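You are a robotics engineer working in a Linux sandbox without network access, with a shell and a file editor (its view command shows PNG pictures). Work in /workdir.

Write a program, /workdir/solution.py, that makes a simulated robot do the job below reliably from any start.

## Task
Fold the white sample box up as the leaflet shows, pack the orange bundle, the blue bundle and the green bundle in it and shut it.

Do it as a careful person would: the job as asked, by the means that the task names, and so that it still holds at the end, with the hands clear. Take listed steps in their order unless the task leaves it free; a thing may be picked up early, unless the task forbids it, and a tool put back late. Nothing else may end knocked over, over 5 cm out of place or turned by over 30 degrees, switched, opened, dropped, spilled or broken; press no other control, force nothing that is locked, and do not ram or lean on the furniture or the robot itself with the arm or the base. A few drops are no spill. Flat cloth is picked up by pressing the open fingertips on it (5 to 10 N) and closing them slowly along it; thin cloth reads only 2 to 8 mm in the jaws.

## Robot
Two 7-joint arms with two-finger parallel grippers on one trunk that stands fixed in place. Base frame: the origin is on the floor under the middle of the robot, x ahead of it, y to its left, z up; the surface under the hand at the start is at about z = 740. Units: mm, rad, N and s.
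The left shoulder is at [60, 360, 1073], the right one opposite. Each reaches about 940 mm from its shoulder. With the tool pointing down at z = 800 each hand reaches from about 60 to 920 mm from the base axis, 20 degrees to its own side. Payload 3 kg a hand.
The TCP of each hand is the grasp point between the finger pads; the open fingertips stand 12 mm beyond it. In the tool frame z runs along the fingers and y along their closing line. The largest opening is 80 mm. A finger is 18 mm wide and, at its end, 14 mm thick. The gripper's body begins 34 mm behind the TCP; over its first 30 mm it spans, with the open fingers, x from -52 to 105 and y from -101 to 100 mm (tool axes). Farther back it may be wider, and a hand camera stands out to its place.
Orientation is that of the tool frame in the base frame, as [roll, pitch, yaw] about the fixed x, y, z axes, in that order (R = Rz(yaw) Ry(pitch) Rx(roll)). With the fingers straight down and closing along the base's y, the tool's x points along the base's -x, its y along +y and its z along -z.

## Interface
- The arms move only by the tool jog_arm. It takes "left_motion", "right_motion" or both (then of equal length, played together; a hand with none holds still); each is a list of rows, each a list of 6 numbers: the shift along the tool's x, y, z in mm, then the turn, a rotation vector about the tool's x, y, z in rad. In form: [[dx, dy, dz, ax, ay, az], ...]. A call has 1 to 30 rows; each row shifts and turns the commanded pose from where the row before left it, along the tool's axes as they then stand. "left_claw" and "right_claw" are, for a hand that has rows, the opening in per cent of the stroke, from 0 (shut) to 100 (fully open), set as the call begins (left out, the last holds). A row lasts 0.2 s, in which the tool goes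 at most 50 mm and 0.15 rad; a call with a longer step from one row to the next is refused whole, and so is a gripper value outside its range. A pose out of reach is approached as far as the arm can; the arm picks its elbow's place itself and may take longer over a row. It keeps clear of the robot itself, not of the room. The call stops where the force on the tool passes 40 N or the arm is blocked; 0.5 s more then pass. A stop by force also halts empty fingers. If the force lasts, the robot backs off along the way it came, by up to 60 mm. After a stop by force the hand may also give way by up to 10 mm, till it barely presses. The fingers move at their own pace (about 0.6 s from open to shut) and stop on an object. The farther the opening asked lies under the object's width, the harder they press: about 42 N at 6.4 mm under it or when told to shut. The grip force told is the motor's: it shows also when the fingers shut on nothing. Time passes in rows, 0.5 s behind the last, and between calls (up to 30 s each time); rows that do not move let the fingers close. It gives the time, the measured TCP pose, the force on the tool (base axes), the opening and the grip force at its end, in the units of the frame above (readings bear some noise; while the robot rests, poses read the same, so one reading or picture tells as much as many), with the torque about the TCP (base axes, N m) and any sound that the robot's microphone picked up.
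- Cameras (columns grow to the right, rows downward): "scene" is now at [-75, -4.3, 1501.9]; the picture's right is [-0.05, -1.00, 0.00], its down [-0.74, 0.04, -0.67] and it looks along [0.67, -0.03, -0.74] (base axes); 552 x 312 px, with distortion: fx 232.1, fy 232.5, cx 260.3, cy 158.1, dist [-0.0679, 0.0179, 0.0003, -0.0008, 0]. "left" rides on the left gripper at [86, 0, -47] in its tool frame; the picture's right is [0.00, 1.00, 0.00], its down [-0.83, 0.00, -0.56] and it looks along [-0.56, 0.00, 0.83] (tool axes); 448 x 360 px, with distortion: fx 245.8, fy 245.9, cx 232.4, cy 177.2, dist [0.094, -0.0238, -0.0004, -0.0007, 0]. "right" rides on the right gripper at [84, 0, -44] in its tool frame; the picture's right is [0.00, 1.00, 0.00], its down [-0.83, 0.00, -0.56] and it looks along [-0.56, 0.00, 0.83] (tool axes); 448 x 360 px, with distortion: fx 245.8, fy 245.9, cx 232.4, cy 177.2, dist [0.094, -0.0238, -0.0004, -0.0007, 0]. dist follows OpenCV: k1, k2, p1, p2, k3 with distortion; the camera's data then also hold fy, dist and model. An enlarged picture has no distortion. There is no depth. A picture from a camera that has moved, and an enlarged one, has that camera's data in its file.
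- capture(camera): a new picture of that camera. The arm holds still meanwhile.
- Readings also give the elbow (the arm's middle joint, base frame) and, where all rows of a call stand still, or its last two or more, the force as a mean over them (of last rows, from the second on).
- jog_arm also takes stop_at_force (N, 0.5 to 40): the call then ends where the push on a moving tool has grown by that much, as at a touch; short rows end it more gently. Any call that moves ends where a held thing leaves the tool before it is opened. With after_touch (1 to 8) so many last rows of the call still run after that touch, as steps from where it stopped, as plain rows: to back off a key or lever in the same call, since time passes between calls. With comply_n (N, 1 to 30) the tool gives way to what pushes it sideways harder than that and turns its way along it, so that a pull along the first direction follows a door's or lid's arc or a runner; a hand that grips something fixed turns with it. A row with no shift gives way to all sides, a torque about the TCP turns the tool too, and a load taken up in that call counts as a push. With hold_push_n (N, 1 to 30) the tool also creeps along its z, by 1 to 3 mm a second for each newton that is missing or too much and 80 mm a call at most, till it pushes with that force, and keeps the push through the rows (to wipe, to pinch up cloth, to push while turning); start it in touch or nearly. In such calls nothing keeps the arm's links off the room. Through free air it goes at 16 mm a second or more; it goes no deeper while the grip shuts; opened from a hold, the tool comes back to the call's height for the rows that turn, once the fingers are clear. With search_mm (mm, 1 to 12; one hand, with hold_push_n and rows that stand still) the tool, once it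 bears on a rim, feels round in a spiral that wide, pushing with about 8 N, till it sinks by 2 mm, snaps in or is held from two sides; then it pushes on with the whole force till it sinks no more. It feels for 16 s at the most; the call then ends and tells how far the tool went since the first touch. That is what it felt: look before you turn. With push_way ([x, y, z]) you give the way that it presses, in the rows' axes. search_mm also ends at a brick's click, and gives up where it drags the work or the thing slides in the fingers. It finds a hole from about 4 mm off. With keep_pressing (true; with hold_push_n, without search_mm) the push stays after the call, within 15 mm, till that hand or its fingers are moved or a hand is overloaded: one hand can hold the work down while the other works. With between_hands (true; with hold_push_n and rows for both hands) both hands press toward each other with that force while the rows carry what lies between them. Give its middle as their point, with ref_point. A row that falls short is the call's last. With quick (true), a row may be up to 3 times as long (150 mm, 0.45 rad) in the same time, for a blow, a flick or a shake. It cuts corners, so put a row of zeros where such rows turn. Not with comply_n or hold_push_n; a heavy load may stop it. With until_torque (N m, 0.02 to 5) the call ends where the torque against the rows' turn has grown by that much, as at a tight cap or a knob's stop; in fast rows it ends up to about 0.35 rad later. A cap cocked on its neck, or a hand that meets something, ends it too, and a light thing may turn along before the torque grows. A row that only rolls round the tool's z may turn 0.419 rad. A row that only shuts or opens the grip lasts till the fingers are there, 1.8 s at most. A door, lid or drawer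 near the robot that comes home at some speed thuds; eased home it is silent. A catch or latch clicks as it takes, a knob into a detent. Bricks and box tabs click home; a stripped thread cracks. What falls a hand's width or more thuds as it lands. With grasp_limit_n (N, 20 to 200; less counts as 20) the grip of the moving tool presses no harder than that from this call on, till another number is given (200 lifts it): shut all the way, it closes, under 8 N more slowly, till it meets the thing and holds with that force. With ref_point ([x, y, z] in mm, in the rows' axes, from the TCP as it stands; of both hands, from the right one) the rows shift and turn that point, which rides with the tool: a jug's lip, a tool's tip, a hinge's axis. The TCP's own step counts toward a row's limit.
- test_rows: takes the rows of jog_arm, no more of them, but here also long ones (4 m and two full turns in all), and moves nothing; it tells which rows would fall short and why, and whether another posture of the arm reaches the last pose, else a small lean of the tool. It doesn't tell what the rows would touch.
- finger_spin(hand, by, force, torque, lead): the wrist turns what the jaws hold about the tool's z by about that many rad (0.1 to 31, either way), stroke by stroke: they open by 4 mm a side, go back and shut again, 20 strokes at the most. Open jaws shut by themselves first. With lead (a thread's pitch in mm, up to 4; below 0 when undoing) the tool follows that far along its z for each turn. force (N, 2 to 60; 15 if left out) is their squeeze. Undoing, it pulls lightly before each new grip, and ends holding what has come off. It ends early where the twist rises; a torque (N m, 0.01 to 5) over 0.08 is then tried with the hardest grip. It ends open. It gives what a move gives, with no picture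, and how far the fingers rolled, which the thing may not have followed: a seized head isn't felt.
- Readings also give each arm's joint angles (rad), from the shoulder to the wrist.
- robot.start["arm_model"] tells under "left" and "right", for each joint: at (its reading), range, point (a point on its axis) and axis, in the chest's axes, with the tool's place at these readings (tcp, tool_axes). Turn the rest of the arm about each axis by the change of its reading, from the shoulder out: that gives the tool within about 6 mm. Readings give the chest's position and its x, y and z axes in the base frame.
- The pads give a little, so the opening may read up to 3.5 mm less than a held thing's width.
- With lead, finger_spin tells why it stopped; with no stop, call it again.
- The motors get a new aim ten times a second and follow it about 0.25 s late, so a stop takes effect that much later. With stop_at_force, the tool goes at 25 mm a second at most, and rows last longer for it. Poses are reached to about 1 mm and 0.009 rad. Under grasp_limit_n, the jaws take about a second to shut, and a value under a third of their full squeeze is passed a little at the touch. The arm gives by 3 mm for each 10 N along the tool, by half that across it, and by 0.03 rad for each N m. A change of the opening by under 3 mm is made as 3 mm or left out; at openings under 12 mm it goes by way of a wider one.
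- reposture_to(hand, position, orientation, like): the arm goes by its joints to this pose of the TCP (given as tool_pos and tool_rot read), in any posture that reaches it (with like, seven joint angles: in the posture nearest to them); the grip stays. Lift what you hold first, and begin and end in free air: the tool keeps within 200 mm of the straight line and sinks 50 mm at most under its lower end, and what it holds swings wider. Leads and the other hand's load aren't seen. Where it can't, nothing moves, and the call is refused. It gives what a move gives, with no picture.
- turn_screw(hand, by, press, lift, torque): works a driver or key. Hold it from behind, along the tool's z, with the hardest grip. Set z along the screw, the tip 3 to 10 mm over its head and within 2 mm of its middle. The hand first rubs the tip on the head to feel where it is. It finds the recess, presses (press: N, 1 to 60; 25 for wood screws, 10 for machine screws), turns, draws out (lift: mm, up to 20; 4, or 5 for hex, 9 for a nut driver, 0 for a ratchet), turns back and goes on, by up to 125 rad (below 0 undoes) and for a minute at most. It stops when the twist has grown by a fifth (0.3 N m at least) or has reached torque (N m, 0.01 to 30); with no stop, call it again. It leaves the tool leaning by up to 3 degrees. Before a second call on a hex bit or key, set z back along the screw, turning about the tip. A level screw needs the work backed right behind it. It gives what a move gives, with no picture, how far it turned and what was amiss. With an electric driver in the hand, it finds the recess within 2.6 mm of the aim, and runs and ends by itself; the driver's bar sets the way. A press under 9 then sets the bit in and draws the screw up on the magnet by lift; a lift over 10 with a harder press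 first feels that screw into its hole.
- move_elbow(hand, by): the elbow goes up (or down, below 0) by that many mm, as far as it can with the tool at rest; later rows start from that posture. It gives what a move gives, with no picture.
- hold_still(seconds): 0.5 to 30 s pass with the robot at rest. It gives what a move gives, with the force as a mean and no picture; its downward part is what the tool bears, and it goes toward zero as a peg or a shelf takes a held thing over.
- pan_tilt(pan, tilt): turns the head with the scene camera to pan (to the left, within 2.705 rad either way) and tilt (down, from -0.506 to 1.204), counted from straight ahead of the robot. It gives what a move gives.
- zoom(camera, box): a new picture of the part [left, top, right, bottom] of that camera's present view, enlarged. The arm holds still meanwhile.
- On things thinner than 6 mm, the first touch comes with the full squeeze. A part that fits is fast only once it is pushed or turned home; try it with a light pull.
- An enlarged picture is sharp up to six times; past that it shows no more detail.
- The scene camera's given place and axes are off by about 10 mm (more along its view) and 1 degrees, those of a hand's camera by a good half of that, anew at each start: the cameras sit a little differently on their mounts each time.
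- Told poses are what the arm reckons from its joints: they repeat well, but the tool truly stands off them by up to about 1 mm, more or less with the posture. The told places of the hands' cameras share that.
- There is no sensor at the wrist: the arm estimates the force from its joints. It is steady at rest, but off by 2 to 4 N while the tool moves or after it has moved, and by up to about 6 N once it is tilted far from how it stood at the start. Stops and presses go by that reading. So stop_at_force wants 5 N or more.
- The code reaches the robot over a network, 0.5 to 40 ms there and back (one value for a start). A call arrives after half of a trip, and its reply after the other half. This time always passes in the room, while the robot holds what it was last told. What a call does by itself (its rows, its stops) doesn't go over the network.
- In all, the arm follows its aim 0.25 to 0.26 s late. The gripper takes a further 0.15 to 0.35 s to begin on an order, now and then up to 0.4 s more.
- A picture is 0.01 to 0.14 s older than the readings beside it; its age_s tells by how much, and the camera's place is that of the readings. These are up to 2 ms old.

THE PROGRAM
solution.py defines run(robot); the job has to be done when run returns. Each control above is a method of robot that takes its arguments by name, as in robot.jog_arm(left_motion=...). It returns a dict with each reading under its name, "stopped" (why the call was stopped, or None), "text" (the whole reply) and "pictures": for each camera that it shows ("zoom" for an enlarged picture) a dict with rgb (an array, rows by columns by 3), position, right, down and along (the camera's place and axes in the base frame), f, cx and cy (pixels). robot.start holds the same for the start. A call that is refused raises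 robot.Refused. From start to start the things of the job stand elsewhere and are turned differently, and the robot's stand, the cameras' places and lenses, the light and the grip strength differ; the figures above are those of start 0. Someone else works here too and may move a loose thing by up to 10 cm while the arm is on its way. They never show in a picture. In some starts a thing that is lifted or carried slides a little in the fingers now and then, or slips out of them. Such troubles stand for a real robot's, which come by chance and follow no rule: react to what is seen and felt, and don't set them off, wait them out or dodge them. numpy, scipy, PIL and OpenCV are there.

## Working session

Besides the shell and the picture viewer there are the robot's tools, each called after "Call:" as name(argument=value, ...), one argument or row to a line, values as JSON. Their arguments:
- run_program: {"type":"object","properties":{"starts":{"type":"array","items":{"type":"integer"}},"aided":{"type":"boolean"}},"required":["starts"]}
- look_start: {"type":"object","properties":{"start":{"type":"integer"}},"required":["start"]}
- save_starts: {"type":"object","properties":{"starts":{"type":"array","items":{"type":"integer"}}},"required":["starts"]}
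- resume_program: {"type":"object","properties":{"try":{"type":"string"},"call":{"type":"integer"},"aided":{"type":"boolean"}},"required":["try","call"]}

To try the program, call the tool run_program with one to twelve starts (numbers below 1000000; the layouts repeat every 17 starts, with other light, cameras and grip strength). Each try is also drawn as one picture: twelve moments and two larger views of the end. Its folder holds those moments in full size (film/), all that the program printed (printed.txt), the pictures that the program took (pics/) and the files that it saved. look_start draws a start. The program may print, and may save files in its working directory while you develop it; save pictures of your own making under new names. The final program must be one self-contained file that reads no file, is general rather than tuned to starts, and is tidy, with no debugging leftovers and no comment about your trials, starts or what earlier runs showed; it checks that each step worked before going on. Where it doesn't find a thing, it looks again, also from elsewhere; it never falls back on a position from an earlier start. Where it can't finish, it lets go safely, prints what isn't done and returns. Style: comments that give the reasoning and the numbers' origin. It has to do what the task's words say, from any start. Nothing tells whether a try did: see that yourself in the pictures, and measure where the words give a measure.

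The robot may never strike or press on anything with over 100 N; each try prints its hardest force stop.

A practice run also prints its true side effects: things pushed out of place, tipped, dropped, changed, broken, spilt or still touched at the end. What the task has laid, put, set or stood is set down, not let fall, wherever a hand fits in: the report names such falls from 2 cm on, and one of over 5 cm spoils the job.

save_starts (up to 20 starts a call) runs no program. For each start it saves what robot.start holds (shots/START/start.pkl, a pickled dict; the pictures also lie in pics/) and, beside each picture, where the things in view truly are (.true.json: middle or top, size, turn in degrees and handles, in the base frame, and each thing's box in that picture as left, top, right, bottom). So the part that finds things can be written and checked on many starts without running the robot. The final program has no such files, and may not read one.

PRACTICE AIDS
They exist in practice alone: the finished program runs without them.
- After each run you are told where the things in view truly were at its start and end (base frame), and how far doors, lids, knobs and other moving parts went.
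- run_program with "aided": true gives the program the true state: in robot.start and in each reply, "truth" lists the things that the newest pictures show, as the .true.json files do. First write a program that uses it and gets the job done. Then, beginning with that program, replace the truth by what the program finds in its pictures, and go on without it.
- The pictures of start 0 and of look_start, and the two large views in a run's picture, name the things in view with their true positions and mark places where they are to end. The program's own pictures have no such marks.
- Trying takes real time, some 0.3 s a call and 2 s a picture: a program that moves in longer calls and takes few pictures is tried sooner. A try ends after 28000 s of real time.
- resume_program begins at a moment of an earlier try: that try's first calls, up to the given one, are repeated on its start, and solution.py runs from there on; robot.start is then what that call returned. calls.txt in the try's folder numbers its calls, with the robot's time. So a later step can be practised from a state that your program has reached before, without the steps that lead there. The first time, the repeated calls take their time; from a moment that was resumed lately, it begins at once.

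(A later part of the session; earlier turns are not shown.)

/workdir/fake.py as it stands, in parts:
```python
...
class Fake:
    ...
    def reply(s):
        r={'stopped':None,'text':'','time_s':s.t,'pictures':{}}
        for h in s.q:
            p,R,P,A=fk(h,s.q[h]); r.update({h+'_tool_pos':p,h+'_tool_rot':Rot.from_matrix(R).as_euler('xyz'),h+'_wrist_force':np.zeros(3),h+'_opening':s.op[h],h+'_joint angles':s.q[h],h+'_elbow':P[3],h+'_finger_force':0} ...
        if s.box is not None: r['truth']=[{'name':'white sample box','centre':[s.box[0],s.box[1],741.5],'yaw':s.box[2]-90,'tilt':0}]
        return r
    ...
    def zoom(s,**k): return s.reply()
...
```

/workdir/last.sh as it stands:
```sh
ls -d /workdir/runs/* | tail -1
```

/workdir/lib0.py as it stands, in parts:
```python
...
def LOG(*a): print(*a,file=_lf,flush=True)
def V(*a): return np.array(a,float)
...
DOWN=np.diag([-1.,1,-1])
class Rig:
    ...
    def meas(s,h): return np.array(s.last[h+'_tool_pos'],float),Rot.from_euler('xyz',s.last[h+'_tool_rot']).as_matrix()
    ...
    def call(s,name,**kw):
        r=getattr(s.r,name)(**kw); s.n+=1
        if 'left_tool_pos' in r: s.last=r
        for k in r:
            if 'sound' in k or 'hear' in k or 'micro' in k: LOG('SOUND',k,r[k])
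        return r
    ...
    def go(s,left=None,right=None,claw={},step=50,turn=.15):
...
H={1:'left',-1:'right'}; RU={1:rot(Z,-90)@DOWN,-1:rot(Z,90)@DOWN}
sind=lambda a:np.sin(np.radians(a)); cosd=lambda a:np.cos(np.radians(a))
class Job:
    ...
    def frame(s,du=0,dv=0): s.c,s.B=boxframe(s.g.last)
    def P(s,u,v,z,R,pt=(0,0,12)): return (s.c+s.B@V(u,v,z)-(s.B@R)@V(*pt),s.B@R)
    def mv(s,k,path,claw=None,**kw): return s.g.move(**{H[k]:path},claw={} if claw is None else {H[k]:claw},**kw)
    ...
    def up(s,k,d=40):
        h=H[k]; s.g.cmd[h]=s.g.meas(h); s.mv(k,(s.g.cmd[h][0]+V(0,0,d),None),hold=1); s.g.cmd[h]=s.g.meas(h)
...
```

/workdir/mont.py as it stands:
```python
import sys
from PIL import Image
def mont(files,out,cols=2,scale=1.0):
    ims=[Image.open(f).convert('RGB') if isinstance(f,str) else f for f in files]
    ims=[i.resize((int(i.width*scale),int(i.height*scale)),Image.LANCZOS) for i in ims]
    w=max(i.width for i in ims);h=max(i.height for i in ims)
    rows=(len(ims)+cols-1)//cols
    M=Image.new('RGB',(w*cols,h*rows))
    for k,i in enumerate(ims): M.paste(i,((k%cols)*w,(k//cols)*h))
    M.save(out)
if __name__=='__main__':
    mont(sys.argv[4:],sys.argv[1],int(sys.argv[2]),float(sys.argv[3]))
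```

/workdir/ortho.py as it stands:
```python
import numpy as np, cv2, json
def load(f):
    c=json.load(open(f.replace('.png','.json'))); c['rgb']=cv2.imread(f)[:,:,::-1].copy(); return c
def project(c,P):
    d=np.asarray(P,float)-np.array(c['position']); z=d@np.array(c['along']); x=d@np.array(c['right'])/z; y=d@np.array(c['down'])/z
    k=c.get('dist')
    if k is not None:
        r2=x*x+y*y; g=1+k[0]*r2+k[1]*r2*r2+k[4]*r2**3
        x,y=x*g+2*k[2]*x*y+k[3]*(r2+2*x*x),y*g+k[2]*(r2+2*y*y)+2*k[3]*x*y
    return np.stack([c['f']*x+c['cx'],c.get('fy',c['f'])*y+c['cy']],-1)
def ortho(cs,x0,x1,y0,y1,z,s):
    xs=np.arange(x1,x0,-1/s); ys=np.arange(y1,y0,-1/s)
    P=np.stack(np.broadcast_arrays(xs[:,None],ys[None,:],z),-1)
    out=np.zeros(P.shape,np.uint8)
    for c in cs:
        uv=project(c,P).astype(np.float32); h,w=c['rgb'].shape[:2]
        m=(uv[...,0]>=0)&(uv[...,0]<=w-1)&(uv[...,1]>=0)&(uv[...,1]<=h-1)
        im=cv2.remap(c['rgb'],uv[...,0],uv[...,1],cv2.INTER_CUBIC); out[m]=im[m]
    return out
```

View /workdir/runs/039_start17/film.png

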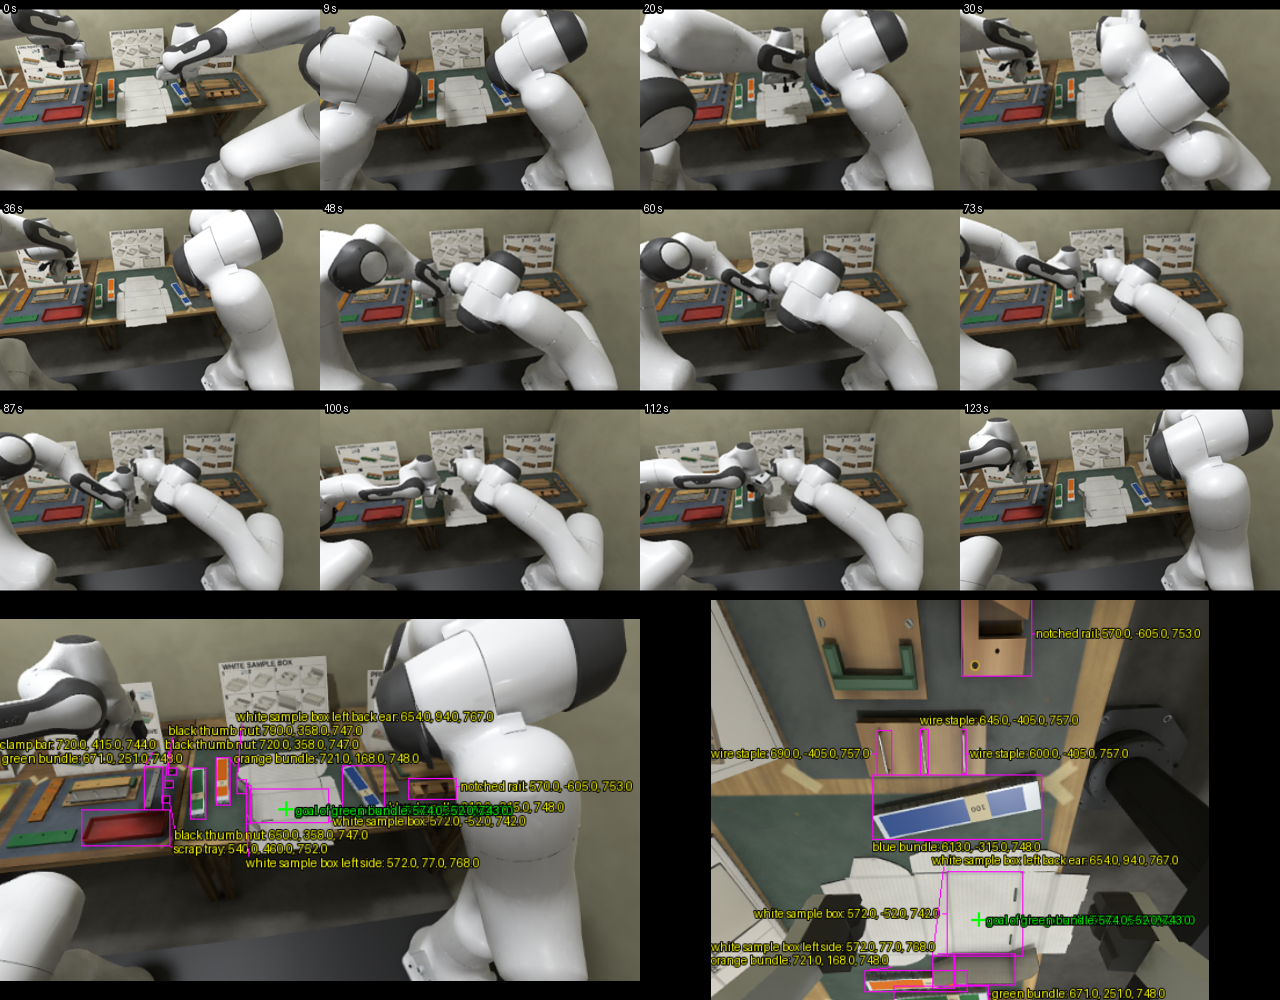

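```bash
cd /workdir; cat > exp.py <<'E'
def run(robot):
    j=Job(robot); g=j.g; j.rev=False; s=1;S=88;P=j.P
    w=V(0,s*cosd(S),sind(S)); n=V(0,-s*sind(S),cosd(S))
    def fork(e,E,r=44,h=28,dz=0):
        d=e*cosd(E)*X+sind(E)*n
        R=np.column_stack([-d,np.cross(w,d),-w])
        return P(*(V(e*58.5,s*126.3,1.5)+(h+dz)*w+r*d),R)
    r=j.mv(s,[fork(-1,E) for E in np.arange(-20.5,152,7.5)],turn=.15); LOG(r['text']); LOG({k:v for k,v in r.items() if k not in('text','truth','pictures')})
    j.up(1,100); j.up(-1,100)
    for s in(1,-1):
        h=H[s]
        r=g.call('reposture_to',hand=h,position=[590,-50+s*400,1000],orientation=list(Rot.from_matrix(RU[s]).as_euler('xyz')),like=[-0.8,0.6,0.9,2.1,-0.5,0.9,-1.2]); LOG(r['text']); g.cmd[h]=g.meas(h)
    g.call('capture',camera='scene')
    for k in range(2):
        r=g.go(left=P(0,150,100,RU[1]),right=P(0,-150,100,RU[-1])); LOG(r['left_joint angles'],r['left_elbow'],r['right_joint angles'],r['right_elbow']); g.call('capture',camera='scene')
        r=g.go(left=P(200,150,100,DOWN),right=P(200,-150,100,DOWN)); LOG(r['left_joint angles'],r['left_elbow'],r['right_joint angles'],r['right_elbow'])
        r=g.go(left=P(20,400,260,RU[1]),right=P(20,-400,260,RU[-1])); LOG(r['left_joint angles'],r['left_elbow'],r['right_joint angles'],r['right_elbow'])
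E
cat lib0.py exp.py > solution.py; python3 -c "
import pickle;m=pickle.load(open('shots/0/start.pkl','rb'))['arm_model'];print(m['left']['range'])"
```

```text
[[-2.86234, 2.86234], [-1.72788, 1.72788], [-2.86234, 2.86234], [0.10472, 3.03687], [-2.86234, 2.86234], [-0.57596, 3.12414], [-3.64774, 2.07694]]
```

Call:
resume_program(
  try="039_start17",
  call=43,
  aided=true,
)

```text
start 17: the program ran to its end; ended at 107 s after 14 calls; force stops 0; side effects: none; picture: runs/040_start17/film.png
truly, at the start (base frame, mm): white sample box middle [571.0, -52.0, 741.0], turned -90.0 degrees; orange bundle middle [721.0, 168.0, 748.0], turned 3.0 degrees; white sample box inside top [573.0, -52.0, 743.0], turned -90.0 degrees; blue bundle middle [613.0, -315.0, 748.0], turned 14.0 degrees; green bundle middle [671.0, 251.0, 748.0], turned 5.0 degrees; white sample box right front ear middle [484.0, -205.0, 741.0], turned to -0.0 degrees (shut 90.0, open 0.0); white sample box right side middle [572.0, -205.0, 741.0], turned to 0.0 degrees (shut 90.0, open 0.0); white sample box front wall middle [483.0, -52.0, 741.0], turned to -0.0 degrees (shut 90.0, open 0.0); white sample box wall top middle [453.0, -52.0, 741.0], turned to -0.0 degrees (shut 90.0, open 0.0); white sample box inner wall middle [424.0, -52.0, 741.0], turned to -0.0 degrees (shut 90.0, open 0.0); white sample box right back ear middle [659.0, -205.0, 741.0], turned to 0.0 degrees (shut 90.0, open 0.0); black thumb nut middle [650.0, 358.0, 747.0], turned -90.0 degrees; wire staple middle [600.0, -405.0, 757.0], turned -90.0 degrees; black thumb nut middle [720.0, 358.0, 747.0], turned -90.0 degrees; wire staple middle [645.0, -405.0, 757.0], turned -90.0 degrees;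 clamp bar middle [720.0, 415.0, 744.0], turned 0.0 degrees
truly, at the end (base frame, mm): white sample box middle [583.0, 230.0, 762.0], turned -72.0 degrees; orange bundle middle [721.0, 168.0, 748.0], turned 3.0 degrees; white sample box inside top [584.0, 231.0, 763.0], turned -72.0 degrees; blue bundle middle [613.0, -315.0, 748.0], turned 14.0 degrees; green bundle middle [671.0, 251.0, 748.0], turned 5.0 degrees; white sample box left side middle [540.0, 356.0, 793.0], turned to 74.9 degrees (shut 90.0, open 0.0); white sample box left back ear middle [613.0, 398.0, 790.0], turned to -36.7 degrees (shut 90.0, open 0.0); white sample box left front ear middle [474.0, 311.0, 797.0], turned to 49.2 degrees (shut 90.0, open 0.0); wire staple middle [600.0, -405.0, 757.0], turned -90.0 degrees; wire staple middle [645.0, -405.0, 757.0], turned -90.0 degrees; black thumb nut middle [650.0, 358.0, 747.0], turned -90.0 degrees; wire staple middle [690.0, -405.0, 757.0], turned -90.0 degrees; white sample box back wall middle [666.0, 258.0, 763.0], turned to -0.2 degrees (shut 90.0, open 0.0); white sample box left lid wing middle [703.0, 419.0, 770.0], turned to 0.0 degrees (shut 90.0, open 0.0); black thumb nut middle [720.0, 358.0, 747.0], turned -90.0 degrees; scrap tray middle [540.0, 460.0, 752.0], turned -90.0 degrees
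truly, parts that move: white sample box right front ear turns from 90 (shut) to 0 (open) degrees: -0 at the start, -0 to 1 on the way, 1 at the end; white sample box right side turns from 90 (shut) to 0 (open) degrees: 0 at the start, 0 to 0.8 on the way, 0.8 at the end; white sample box front wall turns from 90 (shut) to 0 (open) degrees: -0 at the start, -0 to 0.4 on the way, 0.4 at the end; white sample box wall top turns from 90 (shut) to 0 (open) degrees: -0 at the start, -0 to 0.7 on the way, 0.7 at the end; white sample box inner wall turns from 90 (shut) to 0 (open) degrees: -0 at the start, -0 to 0.6 on the way, 0.6 at the end; white sample box right back ear turns from 90 (shut) to 0 (open) degrees: 0 at the start, 0 to 0.9 on the way, 0.9 at the end; white sample box left side turns from 90 (shut) to 0 (open) degrees: 0 at the start, 0 to 157.6 on the way, 74.9 at the end; white sample box left lid wing turns from 90 (shut) to 0 (open) degrees: 0 at the start, 0 to 0 on the way, 0 at the end
```

```bash
cd /workdir; cut -c1-700 $(sh last.sh)/log.txt
```

```text
time_s: 81.9
left_tool_pos: [517.9, 33.0, 783.0]
left_tool_rot: [-3.137, 0.039, 1.681]
left_wrist_force: [0.6, 2.9, 1.5]
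left_torque: [-0.35, -0.15, -0.02]
left_opening: 6.1
left_finger_force: 0.2
left_joint angles: [-0.171, 0.744, 0.738, 2.103, -0.848, 0.6, -0.297]
left_elbow: [325.1, 348.9, 1264.1]
left hand out of reach, approached as far as the arm can: row 17 (row 17: the arm would meet the other arm; short by 2.0 mm and 0.052 rad)
right_tool_pos: [751.2, -111.9, 754.9]
right_tool_rot: [3.142, 0.0, -1.571]
right_wrist_force: [-7.0, -3.8, 19.8]
right_still pressing with: 20
right_torque: [-0.2, 0.18, 0.02]
right_opening: 55.9
right_finger_force: 0.1
right_joint angles: [0.892, 1.253, -0.826, 1.258, 0.955, 1.028, -1.635]
right_elbow: [307.0, -151.0, 1119.2]
left joints allow a turn about the tool's z of: [0.524, -0.175]
chest position: [-0.8, 0.1, 1073.0]
chest axes: [[1.0, 0.0, 0.0007], [0.0, 1.0, -0.0001], [-0.0007, 0.0001, 1.0]]
head pan, tilt: [-0.141, 0.84]
{'stopped': None, 'time_s': 81.9, 'left_tool_pos': [517.9, 33.0, 783.0], 'left_tool_rot': [-3.137, 0.039, 1.681], 'left_wrist_force': [0.6, 2.9, 1.5], 'left_torque': [-0.35, -0.15, -0.02], 'left_opening': 6.1, 'left_finger_force': 0.2, 'left_joint angles': [-0.171, 0.744, 0.738, 2.103, -0.848, 0.6, -0.297], 'left_elbow': [325.1, 348.9, 1264.1], 'left hand out of reach, approached as far as the arm can': 'row 17 (row 17: the arm would meet the other arm; short by 2.0 mm and 0.052 rad)', 'right_tool_pos': [751.2, -111.9, 754.9], 'right_tool_rot': [3.142, 0.0, -1.571], 'right_wrist_force': [-7.0, -3.8, 19.8], 'right_still pressing with': 20, 'right_torque': [-0.2, 0.18, 0.02], 'right_opening': 
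time_s: 86.5
left_tool_pos: [589.9, 350.3, 999.2]
left_tool_rot: [-3.138, 0.002, 1.575]
left_wrist_force: [2.4, 1.2, -0.5]
left_torque: [-0.1, 0.0, -0.05]
left_opening: 6.0
left_finger_force: 0.3
left_joint angles: [-1.178, 0.098, 1.21, 2.22, -0.115, 0.894, -1.466]
left_elbow: [154.0, 386.0, 1385.0]
right_tool_pos: [750.1, -111.9, 844.0]
right_tool_rot: [3.14, 0.0, -1.571]
right_wrist_force: [-0.9, -0.6, -2.1]
right_torque: [-0.2, 0.08, 0.18]
right_opening: 55.9
right_finger_force: 0.1
right_joint angles: [0.949, 1.105, -0.904, 1.332, 0.89, 1.127, -1.628]
right_elbow: [290.0, -149.9, 1169.0]
chest position: [-0.2, 0.0, 1073.0]
chest axes: [[1.0, 0.0001, -0.0001], [-0.0001, 1.0, -0.0001], [0.0001, 0.0001, 1.0]]
head pan, tilt: [-0.141, 0.84]
time_s: 90.8
left_tool_pos: [590.0, 349.9, 999.4]
left_tool_rot: [-3.138, 0.0, 1.575]
left_wrist_force: [-0.4, 2.3, -1.1]
left_torque: [-0.23, -0.14, -0.08]
left_opening: 6.0
left_finger_force: 0.4
left_joint angles: [-1.176, 0.098, 1.208, 2.22, -0.117, 0.894, -1.464]
left_elbow: [154.0, 386.0, 1385.0]
right_tool_pos: [590.1, -449.3, 1000.1]
right_tool_rot: [3.142, -0.002, -1.567]
right_wrist_force: [-0.5, -0.4, -2.5]
right_torque: [-0.01, 0.11, 0.08]
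right_opening: 55.9
right_finger_force: 0.0
right_joint angles: [-1.281, 0.122, 1.129, 2.196, -0.143, 0.899, -1.637]
right_elbow: [153.1, -409.0, 1381.9]
chest position: [-0.3, -0.1, 1073.0]
chest axes: [[1.0, 0.0, 0.0001], [0.0, 1.0, 0.0], [-0.0001, 0.0, 1.0]]
head pan, tilt: [-0.141, 0.84]
[-0.351, 0.604, 0.833, 2.093, -0.679, 0.735, -0.649] [291.9, 379.9, 1301.9] [-0.583, 0.508, 0.855, 2.236, -0.642, 0.66, -0.831] [261.9, -419.0, 1322.9]
[0.066, 0.984, 0.442, 1.196, -0.424, 1.052, 0.536] [361.1, 305.0, 1185.8] [-0.098, 0.876, 0.422, 1.389, -0.389, 0.962, 0.414] [353.0, -355.1, 1217.9]
[-0.935, 0.038, 0.963, 2.201, -0.038, 0.92, -1.522] [150.1, 367.2, 1387.1] [-1.04, 0.065, 0.874, 2.178, -0.061, 0.922, -1.695] [152.0, -391.1, 1385.0]
[-0.283, 0.571, 0.761, 2.096, -0.618, 0.709, -0.686] [288.0, 367.2, 1306.0] [-0.497, 0.466, 0.77, 2.246, -0.564, 0.625, -0.878] [259.0, -403.0, 1328.8]
[0.122, 0.969, 0.356, 1.192, -0.344, 1.044, 0.511] [358.1, 294.2, 1188.0] [-0.047, 0.857, 0.349, 1.4, -0.323, 0.941, 0.387] [351.0, -344.9, 1221.1]
[-0.745, 0.028, 0.771, 2.21, -0.028, 0.908, -1.531] [149.2, 363.9, 1386.9] [-0.867, 0.058, 0.7, 2.178, -0.038, 0.918, -1.717] [152.9, -388.2, 1385.3]
```

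```bash
cd /workdir
ls runs/039_start4/pics | grep png; python3 mont.py v/a.png 4 0.9 runs/039_start4/pics/0{0[1-9],[12]?}_{left,right,zoom}.png 2>/dev/null || python3 mont.py v/a.png 4 0.9 $(ls runs/039_start4/pics/*.png | grep -v /000 | head -9) $(ls runs/039_start13/pics/*zoom.png)
```

```text
000_left.png
000_right.png
000_scene.png
005_scene.png
006_zoom.png
009_left.png
013_left.png
017_left.png
022_right.png
025_right.png
029_right.png
031_scene.png
048_zoom.png
078_zoom.png
```

View /workdir/v/a.png

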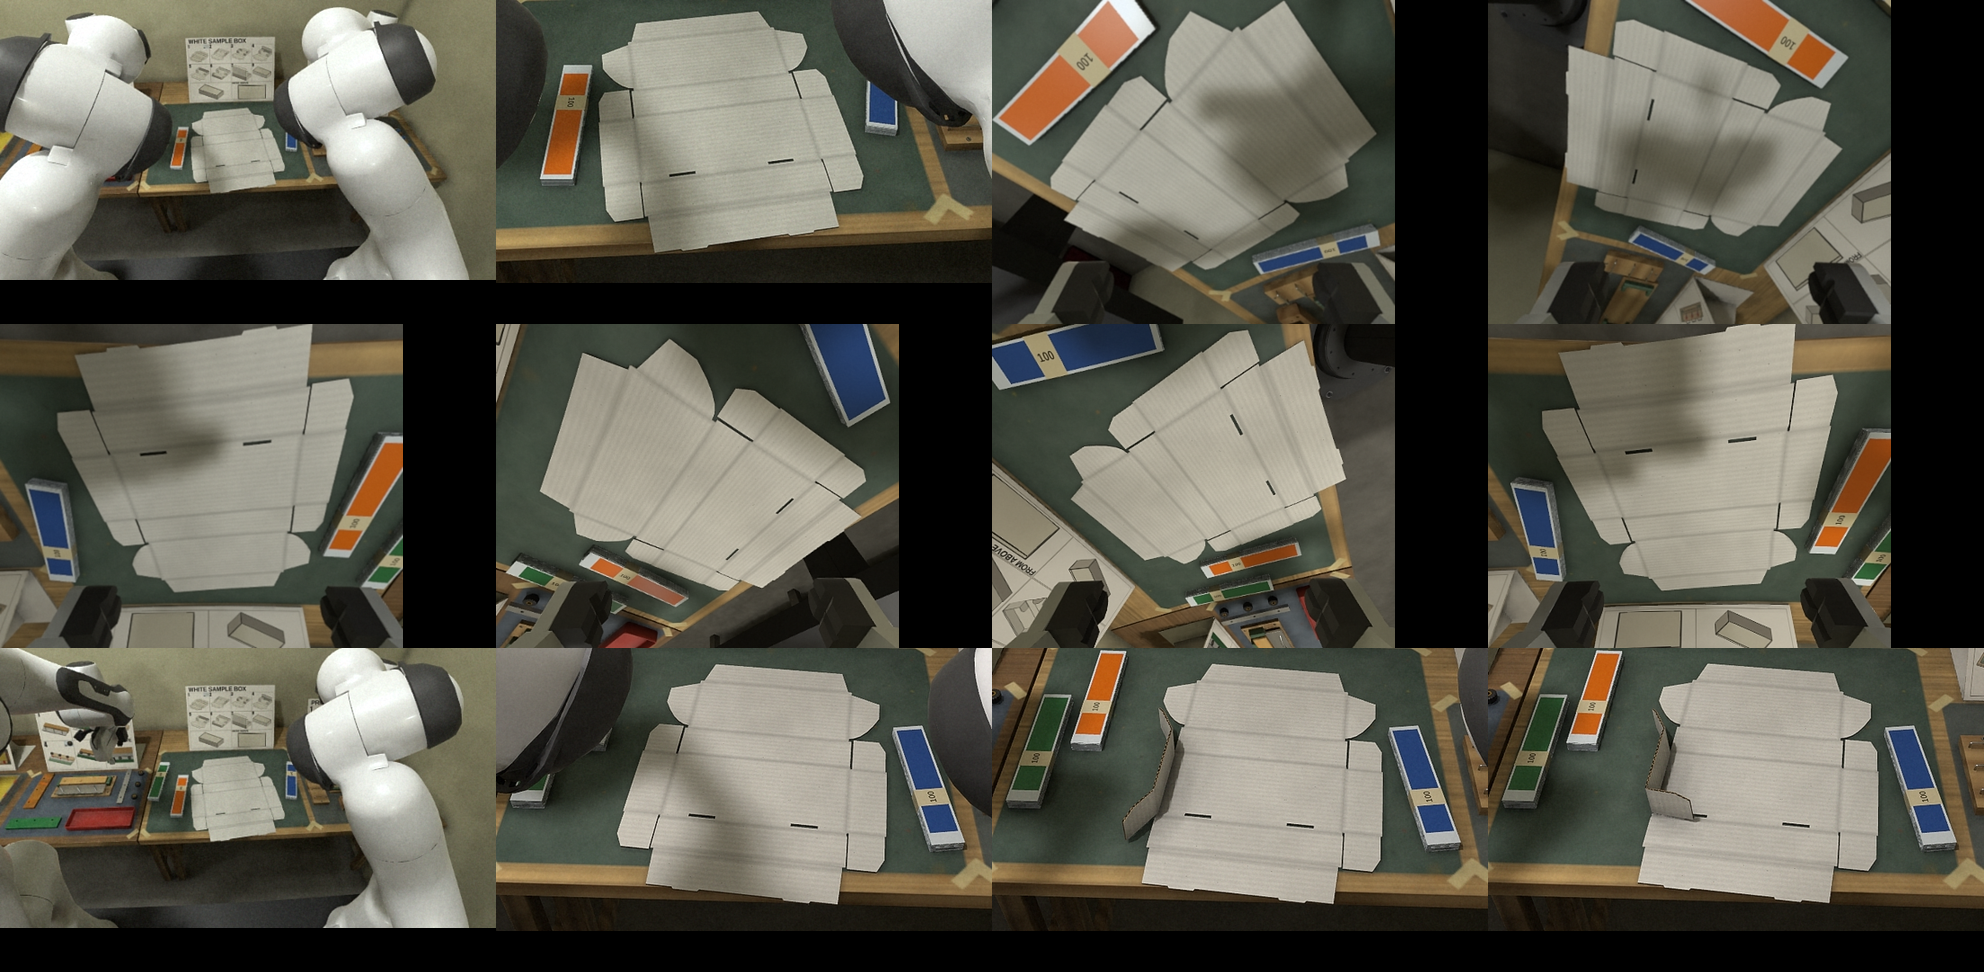

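```bash
cd /workdir; cat runs/039_start13/pics/005_scene.json; echo; cat runs/039_start13/pics/006_zoom.json; echo; cat runs/039_start13/pics/009_left.json; python3 - <<'E'
from PIL import Image
import glob
from mont import mont
z=sorted(glob.glob('runs/039_start13/pics/*zoom.png'))[-1]
a=Image.open(z); h=Image.open('runs/039_start4/pics/029_right.png')
mont([a.crop((150,40,330,290)).resize((720,1000),Image.BICUBIC),a.crop((0,0,180,250)).resize((720,1000),Image.BICUBIC)],'v/a.png',2,1)
E
```

```text
{"position": [-73.0, 3.5, 1504.7], "right": [0.037, -0.9993, 0.0], "down": [-0.7193, -0.0267, -0.6942], "along": [0.6938, 0.0257, -0.7197], "f": 259.5, "cx": 260.3, "cy": 158.1, "fy": 259.9, "dist": [-0.0679, 0.0179, 0.0003, -0.0008, 0], "model": "radial", "age_s": 0.04}
{"position": [-73.0, 3.5, 1504.7], "right": [0.037, -0.9993, 0.0001], "down": [-0.7193, -0.0267, -0.6942], "along": [0.6938, 0.0257, -0.7198], "f": 818.5, "cx": 286.4, "cy": 127.1, "age_s": 0.027}
{"position": [805.6, 209.0, 1027.3], "right": [0.7667, -0.6419, 0.0026], "down": [-0.5325, -0.6337, 0.5613], "along": [-0.3587, -0.4317, -0.8276], "f": 245.8, "cx": 232.4, "cy": 177.2, "fy": 245.9, "dist": [0.094, -0.0238, -0.0004, -0.0007, 0], "model": "radial", "age_s": 0.023}
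```

View /workdir/v/a.png

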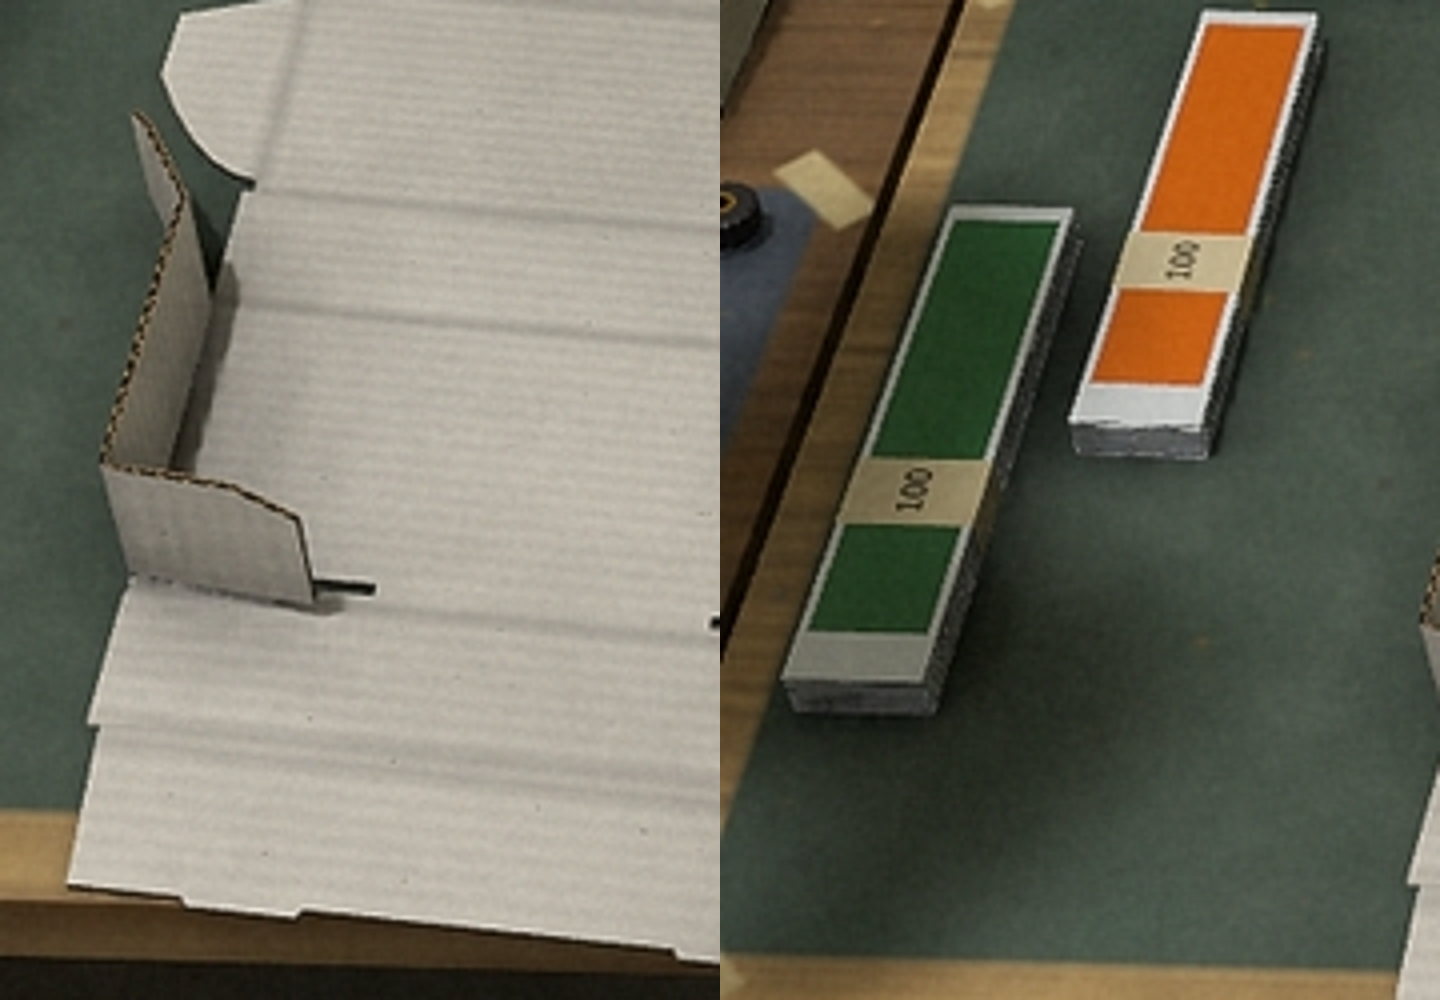

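```bash
cd /workdir; mkdir -p src; cat > src/p1.py <<'E'
"""Fold the white sample box, pack the three bundles in it and shut it.

Lengths are in mm, angles in degrees.  The box frame has its origin on the table under the
middle of the box's floor, with u toward the lid, v to the left of that and z up.  A hand is
named by the sign of its side: +1 is the left one, -1 the right one.
"""
import cv2
import numpy as np
from scipy.optimize import least_squares
from scipy.spatial.transform import Rotation

X, Y, Z = np.eye(3)
TABLE = 740.0


class Trouble(Exception):
    """A step did not go as it should."""


def vec(*parts):
    return np.array(parts, float)


def sin(angle):
    return np.sin(np.radians(angle))


def cos(angle):
    return np.cos(np.radians(angle))


def heading(angle):
    return vec(cos(angle), sin(angle))


def turn(axis, angle):
    return Rotation.from_rotvec(np.radians(angle) * np.asarray(axis, float)).as_matrix()


def wrap(angle, period=360):
    return (angle + period / 2) % period - period / 2


def place(pose, points):
    """Points given in the frame of a thing that lies at (x, y, yaw), in the base frame."""
    return np.asarray(points, float) @ turn(Z, pose[2]).T + vec(pose[0], pose[1], TABLE)


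# ---------------------------------------------------------------- the box and the bundles

# The die-cut as measured on rectified pictures of the flat blank.  The card is 3 mm thick
# and folds about its middle layer.
HALF = 1.5
FLOOR_U, FLOOR_V = 61.4, 126.3
WALL = 53.1
EAR_U = 58.5
LID_U, LID_V, TUCK_U, END_U = 114.5, 122.3, 227.5, 273.0
MIDDLE = vec(50, 0, 0)
BUNDLE = vec(222, 44, 16)


def both_sides(outline):
    return outline + [(u, -v) for u, v in outline[::-1]]


# Name: (parent, a point of the crease, its axis such that a positive angle folds up, outline).
PANELS = {
    "floor": (None, None, None, both_sides([(-FLOOR_U, FLOOR_V), (FLOOR_U, FLOOR_V)])),
    "front wall": ("floor", (-FLOOR_U, 0), Y, both_sides([(-114.3, 127.5), (-FLOOR_U, 127.5)])),
    "wall top": ("front wall", (-114.3, 0), Y, both_sides([(-121.3, 123), (-114.3, 123)])),
    "inner wall": ("wall top", (-121.3, 0), Y, both_sides(
        [(-171.5, 52.5), (-174.7, 54), (-174.7, 85.5), (-171.5, 87), (-171.5, 120.5),
         (-121.3, 123)])),
    "back wall": ("floor", (FLOOR_U, 0), -Y, both_sides([(FLOOR_U, FLOOR_V), (LID_U, FLOOR_V)])),
    "lid": ("back wall", (LID_U, 0), -Y, both_sides([(LID_U, LID_V), (TUCK_U, LID_V)])),
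    "tuck": ("lid", (TUCK_U, 0), -Y, both_sides([(TUCK_U, 117), (END_U, 105.5)])),
}
for _s in (1, -1):
    PANELS["side", _s] = ("floor", (0, _s * FLOOR_V), _s * X, [
        (u, _s * v) for u, v in ((-EAR_U, FLOOR_V), (EAR_U, FLOOR_V), (EAR_U, 179.5), (-EAR_U, 179.5))])
    PANELS["wing", _s] = ("lid", (0, _s * LID_V), _s * X, [
        (u, _s * v) for u, v in ((121, LID_V), (221, LID_V), (208, 157), (185, 162), (160, 160),
                                 (140, 150), (126, 138))])
    for _e in (1, -1):
        PANELS["ear", _s, _e] = (("side", _s), (_e * EAR_U, 0), -_e * Y, [
            (_e * u, _s * v) for u, v in ((EAR_U, 129), (118, 129), (118, 167), (98, 177), (EAR_U, 177))])
E
cat > src/p2.py <<'E'


def outline_points(outline, spacing):
    """Points along a closed outline, clear of its corners, and the outward normals there."""
    corners = np.array(outline, float)
    following = np.roll(corners, -1, 0)
    sense = np.sign(np.sum(corners[:, 0] * following[:, 1] - corners[:, 1] * following[:, 0]))
    points, normals = [], []
    for a, b in zip(corners, following):
        length = np.linalg.norm(b - a)
        count = int(length / spacing)
        for k in range(count):
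            points.append([*(a + (b - a) * (k + 1) / (count + 1)), 0])
            normals.append(sense * vec(b[1] - a[1], a[0] - b[0], 0) / length)
    return np.array(points), np.array(normals)


def flat_map():
    """For each square millimetre of the flat blank, the number of its panel (0 outside)."""
    labels = np.zeros((600, 600), np.uint8)
    for number, panel in enumerate(PANELS.values(), 1):
        cv2.fillPoly(labels, [np.int32(np.round(np.array(panel[3]) + 300))], number)
    return labels


FLAT_MAP = flat_map()
RIMS = {name: outline_points(panel[3], 5) for name, panel in PANELS.items()}


def panel_frames(folds):
    """For each panel, the (rotation, shift) from the flat blank to the folded box."""
    frames = {"floor": (np.eye(3), HALF * Z)}
    for name, (parent, point, axis, _) in PANELS.items():
        if parent:
            rotation, shift = frames[parent]
            fold, point = turn(axis, folds.get(name, 0)), vec(*point, 0)
            frames[name] = rotation @ fold, shift + rotation @ (point - fold @ point)
    return frames


def first_hit(frames, eye, points):
    """How far along the sight lines card is first met; the points themselves lie at 1."""
    nearest = np.full(len(points), np.inf)
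    for number, name in enumerate(PANELS, 1):
        rotation, shift = frames[name]
        start, ways = (eye - shift) @ rotation, (points - eye) @ rotation
        depth = np.copysign(np.maximum(np.abs(ways[:, 2]), 1e-6), ways[:, 2])
        reach = (np.copysign(HALF, start[2]) - start[2]) / depth
        u, v = np.clip(start[:2] + reach[:, None] * ways[:, :2] + 300.5, 0, 599).astype(int).T
        nearest = np.where((FLAT_MAP[v, u] == number) & (reach > 0), np.minimum(nearest, reach), nearest)
    return nearest


def box_edges(folds, eye, names=PANELS, inner=False):
    """Where white faces end as seen from the eye: points and outward normals, box frame.

    These are the edges against the table.  With inner, edges in front of other panels count
    too where their cut side shows, as that is dark brown.
    """
    frames = panel_frames(folds)
    points, normals, cut = [], [], []
    for name in names:
        rotation, shift = frames[name]
        rim, outward = RIMS[name]
        sight = (eye - shift) @ rotation - rim
        sight /= np.linalg.norm(sight, axis=1)[:, None]
        u, v = (rim + 1.5 * outward + 300.5)[:, :2].astype(int).T
        shows = np.abs(sight[:, 2]) > 0.08
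        points.append(((rim + HALF * np.sign(sight[:, 2:]) * Z) @ rotation.T + shift)[shows])
        normals.append((outward @ rotation.T)[shows])
        cut.append(((FLAT_MAP[v, u] == 0) & (np.sum(sight * outward, 1) > 0.3))[shows])
    points, normals, cut = np.vstack(points), np.vstack(normals), np.concatenate(cut)
    seen = first_hit(frames, eye, points - 2 * normals) > 1 - 4 / np.linalg.norm(eye)
    against_table = np.isinf(first_hit(frames, eye, points + 3 * normals))
    against_table &= np.isinf(first_hit(frames, eye, points + 6 * normals))
    keep = seen & (against_table | (cut & inner))
    return points[keep], normals[keep]


# ---------------------------------------------------------------- pictures

class View:
    """A picture and its camera.  fix corrects the camera's told place: a small turn (rad)
    and a shift, both in the camera's own axes."""

    def __init__(self, picture, fix=np.zeros(6)):
        self.rgb = np.asarray(picture["rgb"], np.float32)
        # The weakest colour tells white card from wood, mat and print alike.
        self.white = cv2.GaussianBlur(self.rgb.min(2), (0, 0), 0.6)
        self.told_axes = np.array([picture["right"], picture["down"], picture["along"]], float)
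        self.told_eye = np.array(picture["position"], float)
        self.focal = vec(picture["f"], picture.get("fy", picture["f"]))
        self.centre = vec(picture["cx"], picture["cy"])
        self.lens = np.array(picture.get("dist", np.zeros(5)), float)
        self.correct(fix)

    def correct(self, fix):
        self.axes = Rotation.from_rotvec(fix[:3]).as_matrix() @ self.told_axes
        self.eye = self.told_eye + fix[3:] @ self.told_axes

    def eye_in(self, pose):
        return (self.eye - vec(pose[0], pose[1], TABLE)) @ turn(Z, pose[2])

    def project(self, points):
        ray = (points - self.eye) @ self.axes.T
        depth = np.maximum(ray[..., 2], 1)
        x, y = np.clip(ray[..., 0] / depth, -2, 2), np.clip(ray[..., 1] / depth, -2, 2)
        k1, k2, p1, p2, k3 = self.lens
        r2 = x * x + y * y
        radial = 1 + r2 * (k1 + r2 * (k2 + r2 * k3))
        bent = np.stack([x * radial + 2 * p1 * x * y + p2 * (r2 + 2 * x * x),
                         y * radial + 2 * p2 * x * y + p1 * (r2 + 2 * y * y)], -1)
        return bent * self.focal + self.centre

    def shows(self, pixels, margin=0):
        size = vec(*self.white.shape[::-1]) - 1
        return np.all((pixels >= margin) & (pixels <= size - margin), -1)

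    def sample(self, image, pixels):
        pixels = pixels.astype(np.float32)
        return cv2.remap(image, pixels[..., 0], pixels[..., 1], cv2.INTER_LINEAR,
                         borderMode=cv2.BORDER_REPLICATE)

    def steps(self, points, normals, window):
        """The strongest step from bright to dark across each edge point, within window px.

        Gives the pixels found, the edge's normals in the picture and the step's height as a
        share of the bright side (0 where there is none).
        """
        pixels = self.project(points)
        across = self.project(points + normals) - pixels
        return pixels, across
E
cat > /tmp/a.py <<'E'
from ortho import *
import glob
from PIL import Image
c=load(sorted(glob.glob('runs/039_start13/pics/*zoom.png'))[-1])
Image.fromarray(ortho([c],450,950,-300,450,756,1.5)).save('v/a.png')
E
PYTHONPATH=. python3 /tmp/a.py
```

```text
Traceback (most recent call last):
  File "/tmp/a.py", line 1, in <module>
    from ortho import *
  File "/workdir/ortho.py", line 1, in <module>
    import numpy as np, cv2, json
ModuleNotFoundError: No module named 'cv2'
```

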